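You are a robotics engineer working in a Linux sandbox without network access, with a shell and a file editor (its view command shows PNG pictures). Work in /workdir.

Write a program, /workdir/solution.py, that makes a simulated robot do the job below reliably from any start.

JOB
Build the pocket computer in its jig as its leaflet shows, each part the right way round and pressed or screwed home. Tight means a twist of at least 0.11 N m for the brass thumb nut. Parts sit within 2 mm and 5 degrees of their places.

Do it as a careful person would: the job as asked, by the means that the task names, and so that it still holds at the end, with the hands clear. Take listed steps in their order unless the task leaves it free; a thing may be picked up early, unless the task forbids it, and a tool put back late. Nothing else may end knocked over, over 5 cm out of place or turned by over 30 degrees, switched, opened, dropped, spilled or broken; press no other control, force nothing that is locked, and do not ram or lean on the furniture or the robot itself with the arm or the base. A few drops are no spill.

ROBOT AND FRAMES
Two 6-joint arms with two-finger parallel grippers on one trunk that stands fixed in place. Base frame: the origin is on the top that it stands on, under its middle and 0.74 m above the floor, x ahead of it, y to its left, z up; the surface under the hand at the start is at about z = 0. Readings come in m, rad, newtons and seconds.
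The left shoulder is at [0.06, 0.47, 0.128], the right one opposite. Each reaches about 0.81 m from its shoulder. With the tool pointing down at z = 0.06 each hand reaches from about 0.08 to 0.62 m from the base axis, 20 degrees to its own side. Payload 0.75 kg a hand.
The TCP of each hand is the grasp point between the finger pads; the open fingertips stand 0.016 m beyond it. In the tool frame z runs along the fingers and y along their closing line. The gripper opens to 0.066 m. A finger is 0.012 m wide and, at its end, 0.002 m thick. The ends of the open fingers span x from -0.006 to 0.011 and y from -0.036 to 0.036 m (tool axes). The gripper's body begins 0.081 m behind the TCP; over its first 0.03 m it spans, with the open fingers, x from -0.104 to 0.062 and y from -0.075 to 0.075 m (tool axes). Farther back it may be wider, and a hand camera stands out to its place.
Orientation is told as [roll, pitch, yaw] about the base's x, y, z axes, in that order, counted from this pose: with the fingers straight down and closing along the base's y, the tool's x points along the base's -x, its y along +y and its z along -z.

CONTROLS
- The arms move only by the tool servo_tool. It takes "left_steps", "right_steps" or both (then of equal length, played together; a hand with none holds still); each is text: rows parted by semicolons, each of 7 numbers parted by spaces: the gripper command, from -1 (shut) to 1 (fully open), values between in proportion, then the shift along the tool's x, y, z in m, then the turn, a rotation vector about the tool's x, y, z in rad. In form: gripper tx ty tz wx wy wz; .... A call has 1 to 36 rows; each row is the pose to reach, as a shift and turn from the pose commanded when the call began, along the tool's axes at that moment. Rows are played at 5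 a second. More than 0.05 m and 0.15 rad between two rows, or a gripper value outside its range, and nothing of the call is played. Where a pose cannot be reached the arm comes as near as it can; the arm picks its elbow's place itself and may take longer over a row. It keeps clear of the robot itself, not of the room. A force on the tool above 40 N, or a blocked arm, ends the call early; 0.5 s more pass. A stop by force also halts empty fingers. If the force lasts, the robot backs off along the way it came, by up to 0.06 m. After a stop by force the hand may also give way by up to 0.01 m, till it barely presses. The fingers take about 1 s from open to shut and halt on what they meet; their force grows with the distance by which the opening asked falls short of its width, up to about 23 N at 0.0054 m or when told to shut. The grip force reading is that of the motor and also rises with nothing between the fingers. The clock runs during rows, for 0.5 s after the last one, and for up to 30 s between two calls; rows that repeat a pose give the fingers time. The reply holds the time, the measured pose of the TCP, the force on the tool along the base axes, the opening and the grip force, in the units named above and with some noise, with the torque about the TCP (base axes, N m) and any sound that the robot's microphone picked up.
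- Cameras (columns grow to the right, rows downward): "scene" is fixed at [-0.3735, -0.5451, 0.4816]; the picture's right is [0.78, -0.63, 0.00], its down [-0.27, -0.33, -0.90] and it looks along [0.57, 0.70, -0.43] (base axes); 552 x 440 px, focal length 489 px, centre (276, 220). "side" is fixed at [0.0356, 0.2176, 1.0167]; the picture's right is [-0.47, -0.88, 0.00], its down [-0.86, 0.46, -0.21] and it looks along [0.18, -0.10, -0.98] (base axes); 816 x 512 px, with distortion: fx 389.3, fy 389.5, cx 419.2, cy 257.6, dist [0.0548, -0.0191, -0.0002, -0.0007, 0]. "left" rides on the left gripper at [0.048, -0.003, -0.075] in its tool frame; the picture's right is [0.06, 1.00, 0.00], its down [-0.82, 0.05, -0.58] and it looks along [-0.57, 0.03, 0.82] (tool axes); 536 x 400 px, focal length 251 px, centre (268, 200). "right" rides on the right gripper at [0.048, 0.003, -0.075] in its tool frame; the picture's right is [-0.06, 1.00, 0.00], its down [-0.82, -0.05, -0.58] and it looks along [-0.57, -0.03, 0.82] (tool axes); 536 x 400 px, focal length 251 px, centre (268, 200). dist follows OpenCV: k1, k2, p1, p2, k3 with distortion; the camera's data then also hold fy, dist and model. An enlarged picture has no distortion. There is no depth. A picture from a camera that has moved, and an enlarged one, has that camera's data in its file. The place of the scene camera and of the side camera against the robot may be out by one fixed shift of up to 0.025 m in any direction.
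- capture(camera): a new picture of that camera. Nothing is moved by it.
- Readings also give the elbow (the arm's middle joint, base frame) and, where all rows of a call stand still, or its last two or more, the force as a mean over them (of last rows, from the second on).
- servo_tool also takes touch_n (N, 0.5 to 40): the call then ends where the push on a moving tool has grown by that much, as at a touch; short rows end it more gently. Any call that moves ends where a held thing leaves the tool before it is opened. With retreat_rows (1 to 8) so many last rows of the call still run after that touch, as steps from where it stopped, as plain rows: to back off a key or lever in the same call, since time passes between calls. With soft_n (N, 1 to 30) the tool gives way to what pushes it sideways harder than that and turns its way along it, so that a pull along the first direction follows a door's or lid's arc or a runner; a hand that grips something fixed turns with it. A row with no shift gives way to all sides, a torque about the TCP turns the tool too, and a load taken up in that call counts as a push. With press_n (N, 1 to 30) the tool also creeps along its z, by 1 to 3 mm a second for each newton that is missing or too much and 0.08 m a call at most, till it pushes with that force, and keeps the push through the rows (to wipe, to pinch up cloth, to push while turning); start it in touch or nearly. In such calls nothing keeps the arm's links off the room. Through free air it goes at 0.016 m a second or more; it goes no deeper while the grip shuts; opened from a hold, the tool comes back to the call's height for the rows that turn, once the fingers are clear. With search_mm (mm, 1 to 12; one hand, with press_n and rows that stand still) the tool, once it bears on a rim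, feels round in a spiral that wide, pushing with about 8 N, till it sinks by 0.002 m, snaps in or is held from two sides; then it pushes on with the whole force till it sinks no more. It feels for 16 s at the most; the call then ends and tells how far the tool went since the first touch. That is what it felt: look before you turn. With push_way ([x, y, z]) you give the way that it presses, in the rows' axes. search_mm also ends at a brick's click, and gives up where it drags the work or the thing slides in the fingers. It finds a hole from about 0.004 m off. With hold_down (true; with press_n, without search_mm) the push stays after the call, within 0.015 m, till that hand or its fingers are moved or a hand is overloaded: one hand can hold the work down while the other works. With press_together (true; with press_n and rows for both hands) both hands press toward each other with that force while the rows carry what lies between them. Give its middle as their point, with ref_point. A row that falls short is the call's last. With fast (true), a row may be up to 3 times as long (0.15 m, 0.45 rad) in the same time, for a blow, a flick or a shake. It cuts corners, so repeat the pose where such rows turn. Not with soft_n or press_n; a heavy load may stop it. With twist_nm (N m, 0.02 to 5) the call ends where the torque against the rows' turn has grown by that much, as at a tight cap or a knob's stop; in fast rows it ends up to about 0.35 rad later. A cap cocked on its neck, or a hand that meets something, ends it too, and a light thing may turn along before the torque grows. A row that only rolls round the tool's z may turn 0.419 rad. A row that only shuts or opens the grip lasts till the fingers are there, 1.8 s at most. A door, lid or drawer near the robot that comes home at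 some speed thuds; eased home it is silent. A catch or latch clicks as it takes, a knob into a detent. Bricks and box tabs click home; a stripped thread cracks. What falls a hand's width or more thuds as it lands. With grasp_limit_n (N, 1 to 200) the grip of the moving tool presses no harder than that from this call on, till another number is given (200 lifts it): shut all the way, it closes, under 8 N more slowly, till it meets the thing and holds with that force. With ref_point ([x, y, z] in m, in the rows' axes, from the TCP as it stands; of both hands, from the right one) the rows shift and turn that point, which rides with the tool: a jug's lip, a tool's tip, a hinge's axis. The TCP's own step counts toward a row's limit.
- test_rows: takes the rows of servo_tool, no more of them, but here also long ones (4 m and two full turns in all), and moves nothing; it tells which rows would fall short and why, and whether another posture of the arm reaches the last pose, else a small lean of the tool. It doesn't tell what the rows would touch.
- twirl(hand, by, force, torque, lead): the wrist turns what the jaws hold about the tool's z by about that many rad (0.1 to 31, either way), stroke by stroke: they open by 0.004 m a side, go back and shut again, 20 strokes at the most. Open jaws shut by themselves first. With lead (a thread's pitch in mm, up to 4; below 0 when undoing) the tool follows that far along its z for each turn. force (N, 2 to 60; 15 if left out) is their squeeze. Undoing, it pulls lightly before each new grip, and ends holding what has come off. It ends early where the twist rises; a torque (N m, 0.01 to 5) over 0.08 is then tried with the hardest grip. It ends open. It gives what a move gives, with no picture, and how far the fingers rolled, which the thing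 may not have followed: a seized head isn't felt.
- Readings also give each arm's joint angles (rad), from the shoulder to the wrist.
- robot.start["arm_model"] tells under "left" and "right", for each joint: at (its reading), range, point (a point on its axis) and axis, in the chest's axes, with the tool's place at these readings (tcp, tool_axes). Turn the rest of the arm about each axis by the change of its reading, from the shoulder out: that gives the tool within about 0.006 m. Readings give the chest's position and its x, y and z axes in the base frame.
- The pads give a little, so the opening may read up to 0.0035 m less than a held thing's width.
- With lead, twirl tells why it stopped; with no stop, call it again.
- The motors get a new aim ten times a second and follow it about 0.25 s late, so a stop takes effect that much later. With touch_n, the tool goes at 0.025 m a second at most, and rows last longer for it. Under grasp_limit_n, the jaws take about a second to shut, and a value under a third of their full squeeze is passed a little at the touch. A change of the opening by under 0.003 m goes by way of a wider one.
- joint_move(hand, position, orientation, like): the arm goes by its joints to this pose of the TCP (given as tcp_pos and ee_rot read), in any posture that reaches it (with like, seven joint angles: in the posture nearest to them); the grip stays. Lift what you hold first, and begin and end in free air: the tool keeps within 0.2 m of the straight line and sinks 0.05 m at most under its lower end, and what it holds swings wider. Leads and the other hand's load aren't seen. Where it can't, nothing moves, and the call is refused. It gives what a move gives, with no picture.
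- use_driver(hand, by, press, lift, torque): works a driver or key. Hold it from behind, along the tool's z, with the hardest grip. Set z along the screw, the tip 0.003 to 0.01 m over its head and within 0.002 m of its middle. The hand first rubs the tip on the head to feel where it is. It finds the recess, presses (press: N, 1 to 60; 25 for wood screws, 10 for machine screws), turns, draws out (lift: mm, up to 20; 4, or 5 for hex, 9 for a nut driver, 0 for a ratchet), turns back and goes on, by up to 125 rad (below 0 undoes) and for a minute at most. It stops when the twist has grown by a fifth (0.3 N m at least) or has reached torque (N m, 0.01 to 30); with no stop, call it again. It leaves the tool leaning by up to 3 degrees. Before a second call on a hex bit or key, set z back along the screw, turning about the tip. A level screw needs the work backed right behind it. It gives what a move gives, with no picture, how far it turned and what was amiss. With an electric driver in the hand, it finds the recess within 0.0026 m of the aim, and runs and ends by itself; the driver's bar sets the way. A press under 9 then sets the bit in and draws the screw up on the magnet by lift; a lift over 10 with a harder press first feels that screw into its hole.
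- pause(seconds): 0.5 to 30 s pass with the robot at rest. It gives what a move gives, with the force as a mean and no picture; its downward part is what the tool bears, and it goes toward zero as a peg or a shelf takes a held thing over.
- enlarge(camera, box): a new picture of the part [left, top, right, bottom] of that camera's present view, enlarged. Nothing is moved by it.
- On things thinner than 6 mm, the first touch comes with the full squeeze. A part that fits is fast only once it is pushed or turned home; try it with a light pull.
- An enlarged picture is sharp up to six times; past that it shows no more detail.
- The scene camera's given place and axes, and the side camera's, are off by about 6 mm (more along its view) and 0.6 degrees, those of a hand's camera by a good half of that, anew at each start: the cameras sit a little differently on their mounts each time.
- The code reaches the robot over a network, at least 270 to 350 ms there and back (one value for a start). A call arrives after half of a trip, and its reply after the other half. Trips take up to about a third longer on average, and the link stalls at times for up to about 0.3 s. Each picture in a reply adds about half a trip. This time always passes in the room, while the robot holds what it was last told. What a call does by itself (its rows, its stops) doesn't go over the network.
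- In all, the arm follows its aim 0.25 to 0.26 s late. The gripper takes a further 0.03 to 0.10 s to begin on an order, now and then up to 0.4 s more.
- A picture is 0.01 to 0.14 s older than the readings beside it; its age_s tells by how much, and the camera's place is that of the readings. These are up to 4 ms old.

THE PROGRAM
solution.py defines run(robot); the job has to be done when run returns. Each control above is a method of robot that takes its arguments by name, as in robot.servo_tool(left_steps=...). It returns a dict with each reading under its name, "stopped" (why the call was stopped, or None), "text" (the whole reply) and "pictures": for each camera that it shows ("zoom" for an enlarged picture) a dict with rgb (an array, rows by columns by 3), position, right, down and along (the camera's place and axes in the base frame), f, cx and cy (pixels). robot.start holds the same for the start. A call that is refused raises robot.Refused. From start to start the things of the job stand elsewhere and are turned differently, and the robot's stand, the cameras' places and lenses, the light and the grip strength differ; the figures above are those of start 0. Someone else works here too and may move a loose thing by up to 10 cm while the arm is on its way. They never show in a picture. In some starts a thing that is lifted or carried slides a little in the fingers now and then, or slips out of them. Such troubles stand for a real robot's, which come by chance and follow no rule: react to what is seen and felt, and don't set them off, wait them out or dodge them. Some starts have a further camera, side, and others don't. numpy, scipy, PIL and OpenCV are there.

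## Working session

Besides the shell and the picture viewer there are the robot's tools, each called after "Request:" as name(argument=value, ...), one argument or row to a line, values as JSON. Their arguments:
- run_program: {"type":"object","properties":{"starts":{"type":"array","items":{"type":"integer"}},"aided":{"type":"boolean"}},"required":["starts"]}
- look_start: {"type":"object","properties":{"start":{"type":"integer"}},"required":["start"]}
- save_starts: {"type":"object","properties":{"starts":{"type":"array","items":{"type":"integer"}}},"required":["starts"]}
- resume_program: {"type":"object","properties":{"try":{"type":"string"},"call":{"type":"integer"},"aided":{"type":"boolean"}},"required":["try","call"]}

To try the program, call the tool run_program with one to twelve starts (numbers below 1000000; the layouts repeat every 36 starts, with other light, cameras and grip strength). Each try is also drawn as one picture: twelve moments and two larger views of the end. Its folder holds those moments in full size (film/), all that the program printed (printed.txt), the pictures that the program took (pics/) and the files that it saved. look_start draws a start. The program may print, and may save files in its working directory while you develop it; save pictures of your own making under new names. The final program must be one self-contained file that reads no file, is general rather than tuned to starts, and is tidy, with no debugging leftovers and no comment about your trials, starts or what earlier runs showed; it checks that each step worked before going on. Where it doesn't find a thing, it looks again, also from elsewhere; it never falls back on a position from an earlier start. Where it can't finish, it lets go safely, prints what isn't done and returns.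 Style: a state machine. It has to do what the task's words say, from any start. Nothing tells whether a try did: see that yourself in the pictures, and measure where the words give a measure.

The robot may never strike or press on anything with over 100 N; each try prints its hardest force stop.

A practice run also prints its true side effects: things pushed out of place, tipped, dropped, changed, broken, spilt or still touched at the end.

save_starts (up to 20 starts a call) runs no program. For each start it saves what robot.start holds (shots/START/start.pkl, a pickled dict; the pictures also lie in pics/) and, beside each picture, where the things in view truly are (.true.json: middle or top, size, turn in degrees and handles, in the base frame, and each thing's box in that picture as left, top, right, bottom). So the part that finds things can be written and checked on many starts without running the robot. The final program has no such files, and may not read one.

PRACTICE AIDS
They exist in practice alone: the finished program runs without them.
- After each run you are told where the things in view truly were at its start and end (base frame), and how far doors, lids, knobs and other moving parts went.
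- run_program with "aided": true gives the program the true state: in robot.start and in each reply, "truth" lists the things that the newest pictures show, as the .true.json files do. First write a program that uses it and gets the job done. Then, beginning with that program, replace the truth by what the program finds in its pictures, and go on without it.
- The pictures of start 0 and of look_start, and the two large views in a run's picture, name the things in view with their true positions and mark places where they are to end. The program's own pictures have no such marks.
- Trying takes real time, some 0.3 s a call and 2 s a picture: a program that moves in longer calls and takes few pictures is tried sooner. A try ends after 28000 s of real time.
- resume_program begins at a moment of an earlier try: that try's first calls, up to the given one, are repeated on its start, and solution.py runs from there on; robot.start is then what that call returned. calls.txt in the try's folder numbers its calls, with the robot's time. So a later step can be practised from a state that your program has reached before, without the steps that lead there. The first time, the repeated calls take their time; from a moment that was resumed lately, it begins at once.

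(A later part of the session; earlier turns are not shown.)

```bash
cd /workdir; ls; ls dev; wc -l dev/*.py; cat dev/geom.py dev/solids.py
```

```text
__pycache__
dev
mont.py
ovm.py
pics
runs
shots
show.sh
solution.py
start0
tab.py
__pycache__
arm.py
ba.py
base.py
bench.py
d0.py
d1.py
d2.py
d3.py
d4.py
d5.py
d6.py
e1.py
e2.py
finder.py
g1.py
geom.py
handling.py
harness.py
kin.py
models.py
old
parts.py
planner.py
plot.py
pm.py
seeing.py
solids.py
tools.py
vision.py
  253 dev/arm.py
   33 dev/ba.py
   23 dev/base.py
  203 dev/bench.py
   19 dev/d0.py
    7 dev/d1.py
   34 dev/d2.py
   21 dev/d3.py
    5 dev/d4.py
   16 dev/d5.py
   33 dev/d6.py
   22 dev/e1.py
    8 dev/e2.py
  116 dev/finder.py
   11 dev/g1.py
   68 dev/geom.py
  122 dev/handling.py
   50 dev/harness.py
   25 dev/kin.py
  120 dev/models.py
   60 dev/parts.py
  129 dev/planner.py
   19 dev/plot.py
   36 dev/pm.py
   93 dev/seeing.py
  118 dev/solids.py
   63 dev/tools.py
  171 dev/vision.py
 1878 total
import math

import cv2
import numpy as np
from scipy.spatial.transform import Rotation

# ---------------------------------------------------------------------------- geometry

MM = 1e-3
DEG = math.pi / 180
UP = np.array([0.0, 0.0, 1.0])
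TOOL_DOWN = np.diag([-1.0, 1.0, -1.0])
inv = np.linalg.inv
norm = np.linalg.norm


def turn(vector):
    return cv2.Rodrigues(np.asarray(vector, float))[0]


def turn_vector(rotation):
    return Rotation.from_matrix(rotation).as_rotvec()


def pose(rotation=None, position=(0, 0, 0)):
    result = np.eye(4)
    if rotation is not None:
        result[:3, :3] = rotation
    result[:3, 3] = position
    return result


def flat_pose(x, y, z=0.0, yaw=0.0):
    return pose(turn((0, 0, yaw)), (x, y, z))


def step_pose(step):
    """The pose for a shift and a rotation vector."""
    return pose(turn(step[3:]), step[:3])


def pose_step(transform):
    return np.r_[transform[:3, 3], turn_vector(transform[:3, :3])]


def apply(transform, points):
    return np.asarray(points, float) @ transform[:3, :3].T + transform[:3, 3]


def yaw_of(transform):
    return math.atan2(transform[1, 0], transform[0, 0])


def wrap(angle):
    return (angle + math.pi) % (2 * math.pi) - math.pi


def adjoint(transform):
    """Carries a small step from the frame `transform` into the frame it is given in."""
    rotation, position = transform[:3, :3], transform[:3, 3]
    result = np.kron(np.eye(2), rotation)
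    result[:3, 3:] = np.cross(position, rotation.T).T
    return result


def spread(shift_mm, turn_deg):
    """Covariance of a small step; each argument is one number or one for each axis."""
    return np.diag(np.r_[np.ones(3) * shift_mm * MM, np.ones(3) * turn_deg * DEG] ** 2)
from geom import *

# ---------------------------------------------------------------------------- solids

COLOURS = {
    "table": (180, 180, 180), "jig": (108, 107, 112), "black": (58, 56, 57), "glass": (30, 27, 27),
    "finger": (38, 37, 35), "green": (72, 100, 58), "pcb": (58, 122, 80), "blue": (48, 68, 128),
    "orange": (230, 115, 55), "red": (195, 50, 42), "purple": (115, 60, 160), "brass": (200, 150, 55),
    "copper": (200, 115, 60), "metal": (175, 170, 165), "cream": (220, 208, 180), "grille": (76, 73, 75),
    "paper": (215, 208, 195), "bore": (95, 68, 25),
}


class Solid:
    """A convex prism or frustum, given in mm. Edges of a plain solid are not used for fitting."""

    def __init__(self, lower, upper, colour, plain=False):
        self.material, self.colour, self.plain = colour, np.array(COLOURS[colour], float), plain
        lower, upper = np.array(lower, float) * MM, np.array(upper, float) * MM
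        self.corners = np.vstack([lower, upper])
        lower_next, upper_next = np.roll(lower, -1, 0), np.roll(upper, -1, 0)
        sides = np.cross(upper_next - lower, upper - lower_next)
        caps = [np.cross(ring, np.roll(ring, -1, 0)).sum(0) for ring in (lower, upper)]
        normals, anchors = np.vstack([sides, caps]), np.vstack([lower, lower[0], upper[0]])
        normals /= norm(normals, axis=1, keepdims=True)
        normals *= np.sign(((anchors - self.corners.mean(0)) * normals).sum(1))[:, None]
        self.normals, self.offsets = normals, (normals * anchors).sum(1)
        count = len(lower)
        sides = normals[:count]
        self.edges = np.stack([
            np.vstack([lower, upper, lower]), np.vstack([lower_next, upper_next, upper]), np.vstack([sides] * 3),
            np.vstack([np.tile(normals[-2], (count, 1)), np.tile(normals[-1], (count, 1)), np.roll(sides, 1, 0)]),
        ], 1)

    def moved(self, place):
        return Solid(*np.split(apply(place, self.corners) / MM, 2), self.material, self.plain)


def prism(outline, z0, z1, colour, plain=False):
    return Solid([(x, y, z0) for x, y in outline], [(x, y, z1) for x, y in outline], colour, plain)


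def box(x, y, length, width, z0, z1, colour, radius=0.0, plain=False):
    angles = np.arange(4) * 30 * DEG if radius else [0.0]
    outline = [(x + sx * (length / 2 - radius) + radius * math.cos(a + k * 90 * DEG),
                y + sy * (width / 2 - radius) + radius * math.sin(a + k * 90 * DEG))
               for k, (sx, sy) in enumerate([(1, 1), (-1, 1), (-1, -1), (1, -1)]) for a in angles]
    return prism(outline, z0, z1, colour, plain)


def circle(diameter):
    angles = np.arange(32) * math.pi / 16
    return np.c_[np.cos(angles), np.sin(angles)] * diameter / 2


def disc(x, y, diameter, z0, z1, colour, plain=False):
    return prism(circle(diameter) + (x, y), z0, z1, colour, plain)


def rod(x0, x1, z, diameter, colour):
    return Solid(*[[(x, a, z + b) for a, b in circle(diameter)] for x in (x0, x1)], colour)


class Shape:
    """Solids that move together."""

    def __init__(self, solids):
        self.solids = solids
        shown = [(index, solid) for index, solid in enumerate(solids) if not solid.plain]
        self.edges = np.concatenate([solid.edges for _, solid in shown])
        self.edge_owner = np.concatenate([[index] * len(solid.edges) for index, solid in shown])
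        corners = np.vstack([solid.corners for solid in solids])
        self.low, self.high = corners.min(0), corners.max(0)
        self.middle = (self.low + self.high) / 2
        self.corners = np.array([(x, y, z) for x in (self.low[0], self.high[0])
                                 for y in (self.low[1], self.high[1]) for z in (self.low[2], self.high[2])])

    def distance(self, points, enough=0.02):
        """About the least distance of points from the shape, up to `enough`."""
        points = points[(np.maximum(self.low - points, points - self.high) < enough).all(1)]
        if not len(points):
            return enough
        return min(enough, *((points @ solid.normals.T - solid.offsets).max(1).min() for solid in self.solids))


def rays_towards(corners, rays, among):
    """Those of the rays that may hit a body with these corners."""
    if corners[:, 2].max() < 0.005:
        return among[:0]
    if corners[:, 2].min() < 0.005:
        return among
    flat = corners[:, :2] / corners[:, 2:]
    (x0, y0), (x1, y1), (x, y) = flat.min(0), flat.max(0), rays[among, :2].T
    return among[(x > x0) & (x < x1) & (y > y0) & (y < y1)]


def cast(bodies, rays):
    """First hit of rays (x, y, 1) from a camera on bodies [(shape, pose in the camera's frame)].

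    Gives its depth, the index of the body, that of the solid, and the shaded colour."""
    depth, body_hit, solid_hit = np.full(len(rays), np.inf), np.full(len(rays), -1), np.full(len(rays), -1)
    colour = np.tile(np.array(COLOURS["table"], float), (len(rays), 1))
    for body, (shape, place) in enumerate(bodies):
        among = rays_towards(apply(place, shape.corners), rays, np.arange(len(rays)))
        origin, directions = inv(place)[:3, 3], rays @ place[:3, :3]
        for index, solid in enumerate(shape.solids if len(among) else ()):
            near = rays_towards(apply(place, solid.corners), rays, among)
            if not len(near):
                continue
            slope = directions[near] @ solid.normals.T + 1e-12
            reach = (solid.offsets - solid.normals @ origin) / slope
            entries = np.where(slope < 0, reach, -np.inf)
            entry, face = entries.max(1), entries.argmax(1)
            hit = (entry < np.where(slope > 0, reach, np.inf).min(1)) & (entry > 0) & (entry < depth[near])
            near = near[hit]
            depth[near], body_hit[near], solid_hit[near] = entry[hit], body, index
            colour[near] = solid.colour * (0.62 + 0.38 * solid.normals[face[hit], 2:])
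    return depth, body_hit, solid_hit, colour
```

```bash
cd /workdir; cat dev/vision.py dev/models.py
```

```text
from solids import *

# ---------------------------------------------------------------------------- pictures and model fitting

OPPONENT = np.array([[0.333, 0.333, 0.333], [0.8, -0.8, 0.0], [0.4, 0.4, -0.8]], np.float32)


def sample(image, points):
    """Interpolated image values at points [..., (column, row)]."""
    grid = points.reshape(len(points), -1, 2).astype(np.float32)
    values = cv2.remap(image, grid[..., 0], grid[..., 1], cv2.INTER_LINEAR, borderMode=cv2.BORDER_REPLICATE)
    return values.reshape(*points.shape[:-1], -1)


def table_colour(rgb):
    """The colour of the bench top, which is the commonest light grey in a picture."""
    pixels = cv2.resize(rgb, None, fx=0.25, fy=0.25, interpolation=cv2.INTER_AREA).reshape(-1, 3).astype(float)
    grey = pixels[(np.ptp(pixels, axis=1) < 0.25 * pixels.max(1))
                  & (pixels.mean(1) > 0.7 * np.percentile(pixels.mean(1), 85))]
    return np.median(grey if len(grey) > 50 else pixels, 0)


class View:
    """A picture, balanced so that the bench top has a standard grey."""

    def __init__(self, picture, white):
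        self.rgb = picture["rgb"].astype(np.float32) * (np.array(COLOURS["table"]) / white).astype(np.float32)
        self.image = self.rgb @ OPPONENT.T
        self.f, self.centre = picture["f"], np.array([picture["cx"], picture["cy"]]) - 0.5
        self.size = np.array(self.rgb.shape[1::-1])

    def project(self, points):
        return points[..., :2] / np.maximum(points[..., 2:], 0.005) * self.f + self.centre

    def rays(self, pixels):
        return np.c_[(pixels - self.centre) / self.f, np.ones(len(pixels))]

    def shows(self, pixels, margin=3):
        return ((pixels > margin) & (pixels < self.size - 1 - margin)).all(-1)


class Outline:
    """Points on those edges of a shape that a view should show, each with its expected contrast."""

    def __init__(self, view, shape, place, others, spacing=4.0, most=900):
        self.view = view
        start, end, face_a, face_b = shape.edges.transpose(1, 0, 2)
        sight = inv(place)[:3, 3] - start
        front_a, front_b = (face_a * sight).sum(1) > 0, (face_b * sight).sum(1) > 0
        crease = (face_a * face_b).sum(1) < 0.8
        length = norm(view.project(apply(place, start)) - view.project(apply(place, end)), axis=1)
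        length = np.minimum(length, 1500) * ((front_a != front_b) | (front_a & crease))
        total = np.r_[0, np.cumsum(length)]
        along = np.arange(spacing / 2, total[-1], spacing)
        edge = np.searchsorted(total, along, "right") - 1
        points = start[edge] + (end - start)[edge] * ((along - total[edge]) / length[edge])[:, None]
        seen = apply(place, points)
        keep = np.flatnonzero(view.shows(view.project(seen)) & (seen[:, 2] > 0.02))
        keep = keep[np.unique(np.linspace(0, len(keep) - 1, min(len(keep), 2 * most)).astype(int))]
        edge, points, seen = edge[keep], points[keep], seen[keep]
        pixels = view.project(seen)
        tangent = view.project(apply(place, points + 0.01 * (end - start)[edge])) - pixels
        normals = tangent[:, ::-1] * (1, -1) / (norm(tangent, axis=1, keepdims=True) + 1e-12)
        rays = view.rays(np.vstack([pixels + k * normals for k in (-0.3, 0.3, -2.0, 2.0)]))
        depth, body, solid, colour = (a.reshape(4, len(points), *a.shape[1:])
                                      for a in cast([(shape, place)] + others, rays))
        own = ((body[:2] == 0) & (solid[:2] == shape.edge_owner[edge])).any(0)
        open_sight = (depth[:2] > seen[:, 2] - 1.2 * MM).all(0)
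        contrast = (colour[1] - colour[0]) @ OPPONENT.T
        strength = norm(contrast, axis=1)
        uncrowded = (norm(colour[2:] - colour[:2], axis=2) < 0.35 * strength + 6).all(0)
        keep = own & open_sight & uncrowded & (strength > 12)
        self.points, self.normals, self.edge = points[keep], normals[keep], edge[keep]
        self.contrast = contrast[keep] / strength[keep, None]
        self.strength = strength[keep]

    def jacobian(self, place):
        """Pixels that each point moves along its normal for a small step of the shape."""
        seen = apply(place, self.points)
        gradient = np.c_[self.normals, -(self.normals * seen[:, :2]).sum(1) / seen[:, 2]] * self.view.f / seen[:, 2:]
        gradient = gradient @ place[:3, :3]
        return np.c_[gradient, np.cross(self.points, gradient)]

    def responses(self, place, reach):
        """How well the picture shows each edge at every half pixel up to `reach` pixels off, from 0 to 1."""
        offsets = np.arange(-2 * reach - 2, 2 * reach + 3) / 2
        pixels = self.view.project(apply(place, self.points))[:, None] + self.normals[:, None] * offsets[:, None]
        tangent = (self.normals[:, ::-1] * (1, -1))[:, None]
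        profile = sum(sample(self.view.image, pixels + k * tangent) for k in (-1, 0, 1)) / 3
        change = profile[:, 4:] + profile[:, 3:-1] - profile[:, 1:-3] - profile[:, :-4]
        size = norm(change, axis=2)
        match = np.maximum((change * self.contrast[:, None]).sum(2), 0) ** 2 / (size + 1e-6)
        return match / (match + 8 + 0.25 * self.strength[:, None])

    def offsets(self, place, reach):
        """Offset to the likeliest edge for each point, in pixels, and the trust in it."""
        response = self.responses(place, reach + 1)
        left, middle, right = response[:, :-2], response[:, 1:-1], response[:, 2:]
        where = (np.arange(middle.shape[1]) - middle.shape[1] // 2) / 2
        peaks = middle * ((middle >= left) & (middle > right))
        best = np.arange(len(peaks)), (peaks * np.exp(-(where / reach) ** 2)).argmax(1)
        bend = np.minimum(left[best] - 2 * middle[best] + right[best], -1e-6)
        fine = np.clip((left[best] - right[best]) / (4 * bend), -0.25, 0.25)
        return where[best[1]] + fine, np.clip(peaks[best] * 2.5 - 0.4, 0, 1)


class Fit:
    """A fitted pose, its covariance, the share of the edges that were found there, and their number."""

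    def __init__(self, place, covariance, support, count):
        self.place, self.covariance, self.support, self.count = place, covariance, support, count


def search(view, shape, place, covariance, others):
    """The pose within the given uncertainty at which the most edges show."""
    random = np.random.default_rng(0)
    root = np.linalg.cholesky(covariance + 1e-14 * np.eye(6))
    best, width = np.zeros(6), 1.0
    for _ in range(4):
        current = place @ step_pose(root @ best)
        outline = Outline(view, shape, current, others, 3.0, 350)
        if len(outline.points) < 12:
            break
        jacobian = outline.jacobian(current) @ root
        scatter = np.sqrt((jacobian ** 2).sum(1).mean()) * width
        reach = int(min(3 * scatter + 3, 70))
        response = outline.responses(current, reach).astype(np.float32)
        rows = np.arange(len(response))
        seeds, local = np.zeros((1, 6)), width
        for _ in range(4):
            blur = max(scatter * local / width * 0.25, 0.5)
            smooth = cv2.dilate(response, np.ones((1, 2 * int(blur) + 1), np.uint8))
            smooth = cv2.GaussianBlur(smooth, (6 * int(blur + 1) * 2 + 1, 1), 2 * blur)
            trials = seeds[random.integers(len(seeds), size=1200)] + random.normal(size=(1200, 6)) * local
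            trials[:len(seeds)] = seeds
            columns = np.clip(np.rint(2 * (trials @ jacobian.T + reach)).astype(int), 0, 4 * reach)
            scores = smooth[rows, columns].mean(1) - 0.002 * ((trials + best) ** 2).sum(1)
            seeds, local = trials[np.argsort(-scores)[:20]], local * 0.45
        best, width = best + seeds[0], width * 0.55
        if scatter < 4:
            break
    return place @ step_pose(root @ best)


def refine(views, shape, start, prior, covariance, others):
    """Least-squares fit of a shape's edges in views taken from one place, held by a prior pose."""
    place, prior_weight = start, inv(covariance)
    normal, support, count = prior_weight, 0.0, 0
    for reach, tolerance in ((4, 2.0), (3, 1.0), (2, 0.6)):
        outlines = [o for o in (Outline(view, shape, place, others) for view in views) if len(o.points) > 3]
        if not outlines:
            break
        scales = [math.sqrt(o.view.f / views[0].f) for o in outlines]
        found = [o.offsets(place, math.ceil(reach * scale)) for o, scale in zip(outlines, scales)]
        offset = np.concatenate([f[0] / scale for f, scale in zip(found, scales)])
        trust = np.concatenate([f[1] for f in found])
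        jacobian = np.vstack([o.jacobian(place) / scale for o, scale in zip(outlines, scales)])
        away, step = pose_step(inv(prior) @ place), np.zeros(6)
        for _ in range(8):
            miss = offset - jacobian @ step
            weight = trust / (1 + (miss / tolerance) ** 2) ** 2
            normal = jacobian.T @ (jacobian * weight[:, None]) + prior_weight
            step = np.linalg.solve(normal, jacobian.T @ (weight * offset) - prior_weight @ away)
        place = place @ step_pose(step)
        support, count = float(np.mean((trust > 0.2) & (abs(miss) < 0.9))), len(miss)
    return Fit(place, inv(normal), support, count)


def fit(views, shape, prior, covariance, others=()):
    others = list(others)
    return refine(views, shape, search(views[0], shape, prior, covariance, others), prior, covariance, others)
from solids import *

# ---------------------------------------------------------------------------- the kit
# Shapes are in mm with z = 0 at their foot. Seen as on the leaflet, x points right and y away.

SIDES = (-1, 1)
QUADRANTS = ((1, 1), (-1, 1), (-1, -1), (1, -1))
STUDS = (-62, 48)


def jig_shape():
    solids = [box(0, 0, 176, 154, 0, 5, "jig", 5)]
    for a in SIDES:
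        solids += [box(99 * a, 0, 22, 24, 0, 3.8, "jig"), disc(100 * a, 0, 8.6, 3.8, 6.4, "metal", plain=True)]
    for a, b in QUADRANTS:
        solids += [box(78.6 * a, 59.6 * b, 6, 22, 5, 7.9, "jig"), box(67.6 * a, 67.6 * b, 16, 6, 5, 7.9, "jig")]
    return Shape(solids)


def rack_shape():
    """The cell rack, in the jig's frame."""
    solids = [box(0, 130, 150, 34, 0, 4, "jig", 3), box(0, 130, 196, 24, 0, 3.8, "jig")]
    solids += [box(x * a, 130 + 10 * b, 4, 2, 4, 8, "jig") for x in (22, 58) for a, b in QUADRANTS]
    return Shape(solids + [disc(87 * a, 130, 8.6, 3.8, 6.4, "metal") for a in SIDES])


def shell_shape():
    """The back shell as it lies in the jig."""
    solids = [box(0, 0, 150, 128, 5, 8.9, "green", 2.5), box(0, -33, 116, 25, 8.9, 10.9, "black")]
    solids += [box(x, -33, 11.2, 14.4, 10.9, 11, "red") for x in (-8.5, 47.5)]
    for a in SIDES:
        solids += [disc(50 * a, 48, 8, 8.9, 12.9, "green"), disc(50 * a, 12, 8, 8.9, 12.9, "green"),
                   disc(50 * a, 48, 3.6, 12.9, 20, "jig", plain=True)]
    for a, b in QUADRANTS:
        solids += [box(x * a, -33 + 11.15 * b, 5.8, 2.8, 10.9, 20.3, "black") for x in (10, 46)]
    for x in (-56, 0, 56):
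        solids += [box(x, -33, 5, 13, 10.9, 23, "black", plain=True), box(x, -33, 1.9, 12.3, 23, 26.1, "metal")]
    for x in STUDS:
        solids += [disc(x, 0, 6, 8.9, 25, "green", plain=True), disc(x, 0, 5.1, 25, 39, "metal"),
                   Solid([(x + a, b, 39) for a, b in circle(5.1)], [(x + a, b, 41) for a, b in circle(3.1)], "metal")]
    return Shape(solids)


def board_shape():
    solids = [box(0, 0, 112, 50, 0, 2, "blue", 2), box(0, -22.5, 24, 5, 2, 9.1, "cream"),
              box(-53, -3, 4.1, 24.1, 2, 2.1, "orange")]
    for x, length in ((-28, 13.7), (0, 15.6), (28, 13.7)):
        solids += [box(x, 20.7, length, 9, 8.8, 9.1, "metal"), box(x, 20.7, length, 9, 2, 8.8, "grille", plain=True)]
    for a in SIDES:
        solids += [box(-28, -3 + 8.33 * a, 40.7, 2.05, 2, 4.7, "cream"), disc(50 * a, 18, 7.4, 2, 2.05, "brass"),
                   box(-28 + 19.33 * a, -3, 2.05, 14.6, 2, 4.7, "cream")]
    outer, inner = circle(21.2)[::2] + (30, -3), circle(17)[::2] + (30, -3)
    return Shape(solids + [prism([outer[k - 1], outer[k], inner[k], inner[k - 1]], 2, 5.5, "black") for k in range(16)])


def processor_shape():
    return Shape([box(0, 0, 44, 30, 3, 4.8, "pcb", 1.5), box(0, 0, 36, 14, 0, 3, "black", plain=True),
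                  box(0, 0, 24, 24, 4.8, 7, "pcb", plain=True), box(0, 0, 22, 22, 7, 8, "metal"),
                  box(-20, 0, 4.2, 24.1, 4.8, 4.9, "orange")])


def sink_shape():
    return Shape([box(0, 0, 28, 28, 0, 4, "copper")]
                 + [box(6.25 * a, 6.25 * b, 3, 3, 4, 10, "copper") for a in range(-2, 3) for b in range(-2, 3)])


def speaker_shape():
    return Shape([disc(0, 0, 28, 5, 12, "grille"), disc(0, 0, 16, 0, 5, "black")])


def cell_shape():
    return Shape([rod(-24.5, 15.2, 9, 18, "purple"), rod(15.2, 24, 9, 18, "red")])


def frame_shape():
    solids = [box(0, 0, 140.4, 16, 17.5, 23, "black"), box(68, 0, 12, 12.2, 23, 23.1, "orange")]
    for a in SIDES:
        solids += [box(0, 61.6 * a, 150, 4.8, 0, 23, "black"), box(72.6 * a, 0, 4.8, 118.4, 0, 23, "black")]
    return Shape(solids + [disc(x, 0, 5.9, 23, 23.05, "glass") for x in STUDS])


def nut_shape():
    return Shape([disc(0, 0, 15, 0, 11, "brass"), disc(0, 0, 5.55, 11, 11.05, "bore")])


def screen_shape():
    return Shape([box(0, 0, 150, 56, 4, 12, "green", 2.5), box(0, 0, 138, 44, 0, 4, "black", plain=True),
                  box(0, 2.1, 124.6, 42.1, 12, 12.1, "glass"), box(57.4, -23.6, 10.3, 3.4, 12, 12.1, "orange")])


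def keyboard_shape():
    solids = [box(0, 0, 150, 56, 4.8, 11, "green", 2.5), box(0, 0, 138, 44, 0, 4.8, "black", plain=True)]
    for row in range(4):
        for column in range(12):
            if (row, column) != (0, 6):
                extra = 11.12 * ((row, column) == (0, 5))
                x, y = 0.6 + (column - 5.5) * 11.12 + extra / 2, (row - 1.5) * 11.63
                rings = [[(x + a * (size + extra) / 2, y + b * size / 2, z) for a, b in QUADRANTS]
                         for size, z in ((9.15, 11), (8, 13))]
                solids.append(Solid(*rings, "orange" if (row, column) == (3, 0) else "cream"))
    return Shape(solids)


def leaflet_shape():
    """The leaning leaflet; its foot runs along x."""
    return Shape([Solid(*[[(210 * a, y + 2 * b + 2, z) for a, b in QUADRANTS] for y, z in ((0, 0), (153, 265))],
                        "paper")])


def finger_shape(opening):
    """Both fingers in the tool's frame."""
    solids = []
    for side in SIDES:
        def section(x0, x1, y0, y1, z):
            return [(x, side * (opening / MM / 2 + y), z) for x, y in ((x0, y0), (x1, y0), (x1, y1), (x0, y1))]
        middle = section(-11.1, 14.0, 2.6, 14.6, -12)
        solids += [Solid(section(-1.3, 8.7, -0.1, 1.65, 16), middle, "finger"),
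                   Solid(middle, section(-28, 23, 7, 37, -60), "finger", plain=True),
                   Solid(section(0, 27, 5, 36, -36), section(-20, 30, 7, 40, -70), "finger", plain=True)]
    return Shape(solids)
```

```bash
cd /workdir; cat dev/arm.py
```

```text
from models import *
from vision import *

def note(*words): pass  # dev

# ---------------------------------------------------------------------------- arms

JOINTS = [0, 1, 3, 4, 5, 6]
OPEN = 0.066
FINGERTIP = np.array([3.7, 0.0, 16.0]) * MM
STIFFNESS = np.array([43, 265, 227, 10, 37, 10.4])      # of the joints, in N m per rad


class Setback(Exception):
    """A step did not go as planned."""


def nearest_rotation(matrix):
    left, _, right = np.linalg.svd(matrix)
    return left @ right


def camera_pose(picture):
    return pose(nearest_rotation(np.c_[picture["right"], picture["down"], picture["along"]]), picture["position"])


def reported_pose(reply, hand):
    rotation = Rotation.from_euler("xyz", reply[hand + "_ee_rot"]).as_matrix()
    return pose(rotation @ TOOL_DOWN, reply[hand + "_tcp_pos"])


class Chain:
    """The kinematics of one arm, as its motors tell them."""

    def __init__(self, model, chest):
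        self.rest, self.limits = np.array(model["at"])[JOINTS], np.array(model["range"])[JOINTS]
        self.points = np.array(model["point"])[JOINTS] + chest
        self.axes = np.array(model["axis"])[JOINTS]
        self.axes /= norm(self.axes, axis=1, keepdims=True)
        self.tool = pose(nearest_rotation(np.transpose(model["tool_axes"])), np.array(model["tcp"]) + chest)

    def forward(self, angles):
        """The tool's pose, and a point and the axis of each joint."""
        rotation, shift, points, axes = np.eye(3), np.zeros(3), [], []
        for point, axis, change in zip(self.points, self.axes, angles - self.rest):
            points.append(rotation @ point + shift)
            axes.append(rotation @ axis)
            rotation = rotation @ turn(axis * change)
            shift = points[-1] - rotation @ point
        return pose(rotation, shift) @ self.tool, np.array(points), np.array(axes)

    def solve(self, target, seed=None):
        """The joint angles for a pose, with the elbow up; None if it is out of reach."""
        if seed is None:
            wrist = apply(target @ inv(self.tool), self.points[4]) - self.points[0]
            wrist_at_rest = self.points[4] - self.points[0]
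            swing = wrap(math.atan2(wrist[1], wrist[0]) - math.atan2(wrist_at_rest[1], wrist_at_rest[0]))
            roll = wrap(yaw_of(target) - yaw_of(self.tool) - swing)
            seed = self.rest + np.r_[swing * np.sign(self.axes[0, 2]), 0, 0, 0, 0, roll * np.sign(self.axes[5, 2])]
        angles = np.array(seed, float)
        for _ in range(20):
            tool, points, axes = self.forward(angles)
            miss = np.r_[target[:3, 3] - tool[:3, 3], turn_vector(target[:3, :3] @ tool[:3, :3].T)]
            if abs(miss).max() < 1e-6:
                return np.r_[angles[:5], wrap(angles[5])]
            jacobian = np.c_[np.cross(axes, tool[:3, 3] - points), axes].T
            change = np.linalg.solve(jacobian.T @ jacobian + 1e-7 * np.eye(6), jacobian.T @ miss)
            angles += change * min(1.0, 0.5 / abs(change).max())
        return None


class Arm:
    """One arm with its camera. Poses are true ones in the base frame; postures are joint readings."""

    def __init__(self, robot, hand):
        self.robot, self.hand, self.side = robot, hand, 1 if hand == "left" else -1
        start = robot.start
        self.chain = Chain(start["arm_model"][hand], np.round(start["chest position"], 3))
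        self.given_mount = inv(reported_pose(start, hand)) @ camera_pose(start["pictures"][hand])
        self.errors = np.zeros(15)      # of the joints' zeros (6), the camera's mount (6) and the arm's foot (3)
        self.slack = np.array([[0, 0, 0, 0, 0, 0], [3.5, 11.5, 9, 2.5, 2, 5]]).T * 1e-3     # bias and friction
        self.slack_covariance = np.array([np.diag([0.3 * band, 0.2 * band]) ** 2 for band in self.slack[:, 1]])
        self.grip, self.command, self.clicks = 1.0, None, 0
        self.read(start)

    # -- where things are

    def tool(self, posture=None):
        posture = self.posture if posture is None else posture
        return pose(None, self.errors[12:]) @ self.chain.forward(posture + self.errors[:6])[0]

    def tip(self):
        return apply(self.tool(), FINGERTIP)

    def mount(self):
        return step_pose(self.errors[6:12]) @ self.given_mount

    def solve(self, target):
        """The posture that puts the tool at a pose; None if there is no comfortable one."""
        posture = self.reach(target)
        if posture is None:
            return None
        low = np.maximum(self.chain.limits[:, 0] + 0.06, (-np.inf, -np.inf, 0.55, -1.2, 0.3, -np.inf))
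        high = np.minimum(self.chain.limits[:, 1] - 0.06, (np.inf, np.inf, np.inf, 1.2, np.inf, np.inf))
        return posture if (posture > low).all() and (posture < high).all() else None

    def reach(self, target):
        """The posture that puts the tool at a pose, comfortable or not; None if there is none."""
        angles = self.chain.solve(pose(None, -self.errors[12:]) @ target)
        return None if angles is None else angles - self.errors[:6]

    def read(self, reply):
        self.reply = reply  # dev
        self.listen(reply)
        self.opening, self.twist = reply[self.hand + "_grip_width"], reply[self.hand + "_moment"][2]
        self.locate(reported_pose(reply, self.hand), np.array(reply[self.hand + "_joint angles"])[JOINTS])

    def listen(self, reply):
        """Counts the catches that are heard to snap shut and to pop open."""
        sounds = str(reply.get("heard"))
        self.clicks += sounds.count("snap") - sounds.count("pop")
        note("HEARD", sounds) if "heard" in reply else None  # dev

    def locate(self, reported, near):
        posture = self.chain.solve(reported, near)
        self.posture = near if posture is None else posture

    def look(self):
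        reply = self.robot.capture(camera=self.hand)
        self.listen(reply)
        picture = reply["pictures"][self.hand]
        self.locate(camera_pose(picture) @ inv(self.given_mount), self.posture)
        view = View(picture, table_colour(picture["rgb"]))
        view.posture, view.place = self.posture, self.tool() @ self.mount()
        view.fingers = (finger_shape(self.opening), inv(self.mount()))
        return view

    # -- moving

    def bias(self, posture):
        """What the command must be ahead of the posture for the joints to rest there."""
        _, points, axes = self.chain.forward(posture)
        elbow, wrist = (points[[2, 4]] - points[1]) @ np.cross(axes[1], UP)
        return self.slack[:, 0] - np.array([0, 0.030 * (wrist + elbow), 0.032 * (wrist - elbow), 0, 0, 0])

    def order(self, control, **arguments):
        """Calls one of the robot's controls, which must run to its end."""
        try:
            reply = control(**arguments)
        except self.robot.Refused as refusal:
            self.command = None
            raise Setback(f"a move of the {self.hand} arm was refused: {refusal}") from refusal
        self.read(reply)
        if reply["stopped"]:
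            self.command = None
            raise Setback(reply["stopped"])

    def commanded(self):
        """The pose that the arm is told to hold; where that is unknown, it is given one near where it is."""
        if self.command is None:
            target = self.chain.forward(self.posture + self.bias(self.posture))[0]
            self.order(self.robot.joint_move, hand=self.hand, position=target[:3, 3].tolist(),
                       orientation=Rotation.from_matrix(target[:3, :3] @ TOOL_DOWN).as_euler("xyz").tolist(),
                       like=np.insert(self.posture, 2, 0).tolist())
            self.command = target
        return self.command

    def send(self, steps, **options):
        """Plays rows that are given from the present command on."""
        rows = ";".join(" ".join(f"{value:.6f}" for value in (self.grip, *step)) for step in steps)
        self.order(self.robot.servo_tool, **{self.hand + "_steps": rows}, **options)
        if self.command is not None:
            self.command = self.command @ step_pose(steps[-1])

    def play(self, commands):
        """Plays commands that are given as joint angles."""
        for first in range(0, len(commands), 36):
            back = inv(self.commanded())
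            self.send([pose_step(back @ self.chain.forward(command)[0]) for command in commands[first:first + 36]])

    def ask_opening(self, width):
        self.grip = float(np.clip(2 * width / OPEN - 1, -1, 1))

    def set_opening(self, width, **options):
        self.ask_opening(width)
        self.send(np.zeros((2, 6)), **options)

    def squeeze(self, force=200):
        self.set_opening(0, grasp_limit_n=force)

    def glide(self, waypoints, pace=1.0):
        """Moves through postures, leading each joint by its friction, and leaves the joints free of strain."""
        self.commanded()
        corners = [self.posture] + list(waypoints)
        path = np.vstack([np.linspace(a, b, 8, endpoint=False) for a, b in zip(corners, corners[1:])] + corners[-1:])
        tools = [self.chain.forward(posture)[0] for posture in path]
        steps = np.array([pose_step(inv(a) @ b) for a, b in zip(tools, tools[1:])])
        effort = np.r_[0, np.cumsum(np.maximum(norm(steps[:, :3], axis=1) / 0.04, norm(steps[:, 3:], axis=1) / 0.13))]
        speeds = [1.0]
        while sum(speeds) * pace < effort[-1]:
            count = len(speeds) + 1
            speeds = [min(1.0, 0.4 * (k + 1), 0.2 * 2.0 ** min(count - 1 - k, 3)) for k in range(count)]
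        marks = np.r_[0, np.cumsum(speeds)] / sum(speeds) * effort[-1]
        postures = np.array([np.interp(marks, effort, column) for column in path.T]).T
        commands, lean = [], np.zeros(6)
        for before, posture in zip(postures, postures[1:]):
            lean = np.where(abs(posture - before) > 1e-5, np.sign(posture - before), lean)
            commands.append(posture + self.bias(posture) + lean * self.slack[:, 1])
        self.play(commands + [commands[-1]] * 2 + [postures[-1] + self.bias(postures[-1])])
        self.learn(postures[-1] - self.posture, lean, abs(postures[-1] - postures[0]))

    def push(self, posture, force):
        """Bears down with a force from a posture. Where the work gives way, the shoulder alone follows it."""
        tool, points, axes = self.chain.forward(posture + self.errors[:6])
        torque = -force * np.cross(axes, apply(tool, FINGERTIP) - points)[:, 2]
        lean = np.sign(posture - self.posture) * (abs(posture - self.posture) > 1e-3)
        lean[1] = np.sign(force)
        self.play([posture + self.bias(posture) + lean * self.slack[:, 1] + torque / STIFFNESS] * 3)

    def relax(self):
        self.push(self.posture, 0)

    def roll(self, angle, step=0.35):
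        """Turns the wrist alone, to a reading."""
        change = angle - self.chain.solve(self.commanded(), self.posture)[5]
        count = 1 + int(abs(change) / step)
        self.send([(0, 0, 0, 0, 0, change * min(row / count, 1)) for row in range(1, count + 3)])

    def learn(self, shortfall, lean, travel):
        """Updates each moved joint's bias and friction from how far it fell short."""
        for joint in np.flatnonzero(lean):
            covariance, band = self.slack_covariance[joint], self.slack[joint, 1]
            covariance += np.diag([(0.04 + min(travel[joint], 0.25)) * band, 0.02 * band]) ** 2
            effect = np.array([1.0, lean[joint]])
            noise = (2.5e-3 + min(0.02 * travel[joint], 3e-3)) ** 2
            gain = covariance @ effect / (effect @ covariance @ effect + noise)
            self.slack[joint] += gain * np.clip(shortfall[joint], -0.01, 0.01)
            self.slack[joint, 1] = max(self.slack[joint, 1], 1e-3)
            covariance -= np.outer(gain, effect @ covariance)

    def trim(self, target, tilt=0.6 * DEG):
        """A posture that brings the fingertips to a pose, sparing waist and elbow if a slight tilt will do."""
        tool, points, axes = self.chain.forward(self.posture + self.errors[:6])
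        tip = apply(tool, FINGERTIP)
        miss = np.r_[apply(target, FINGERTIP) - tip - self.errors[12:], turn_vector(target[:3, :3] @ tool[:3, :3].T)]
        jacobian = np.c_[np.cross(axes, tip - points), axes].T
        weight = np.array([1, 1, 1, 0.01, 0.01, 0.05])
        for free in ([1, 3, 4, 5], [0, 1, 3, 4, 5], [1, 2, 3, 4, 5], [0, 1, 2, 3, 4, 5]):
            change = np.zeros(6)
            change[free] = np.linalg.lstsq(jacobian[:, free] * weight[:, None], miss * weight, rcond=None)[0]
            if norm((miss - jacobian @ change)[3:5]) < tilt:
                break
        return self.posture + change * (abs(change) * norm(jacobian[:3], axis=0) + 0.06 * abs(change) > 0.08 * MM)
```

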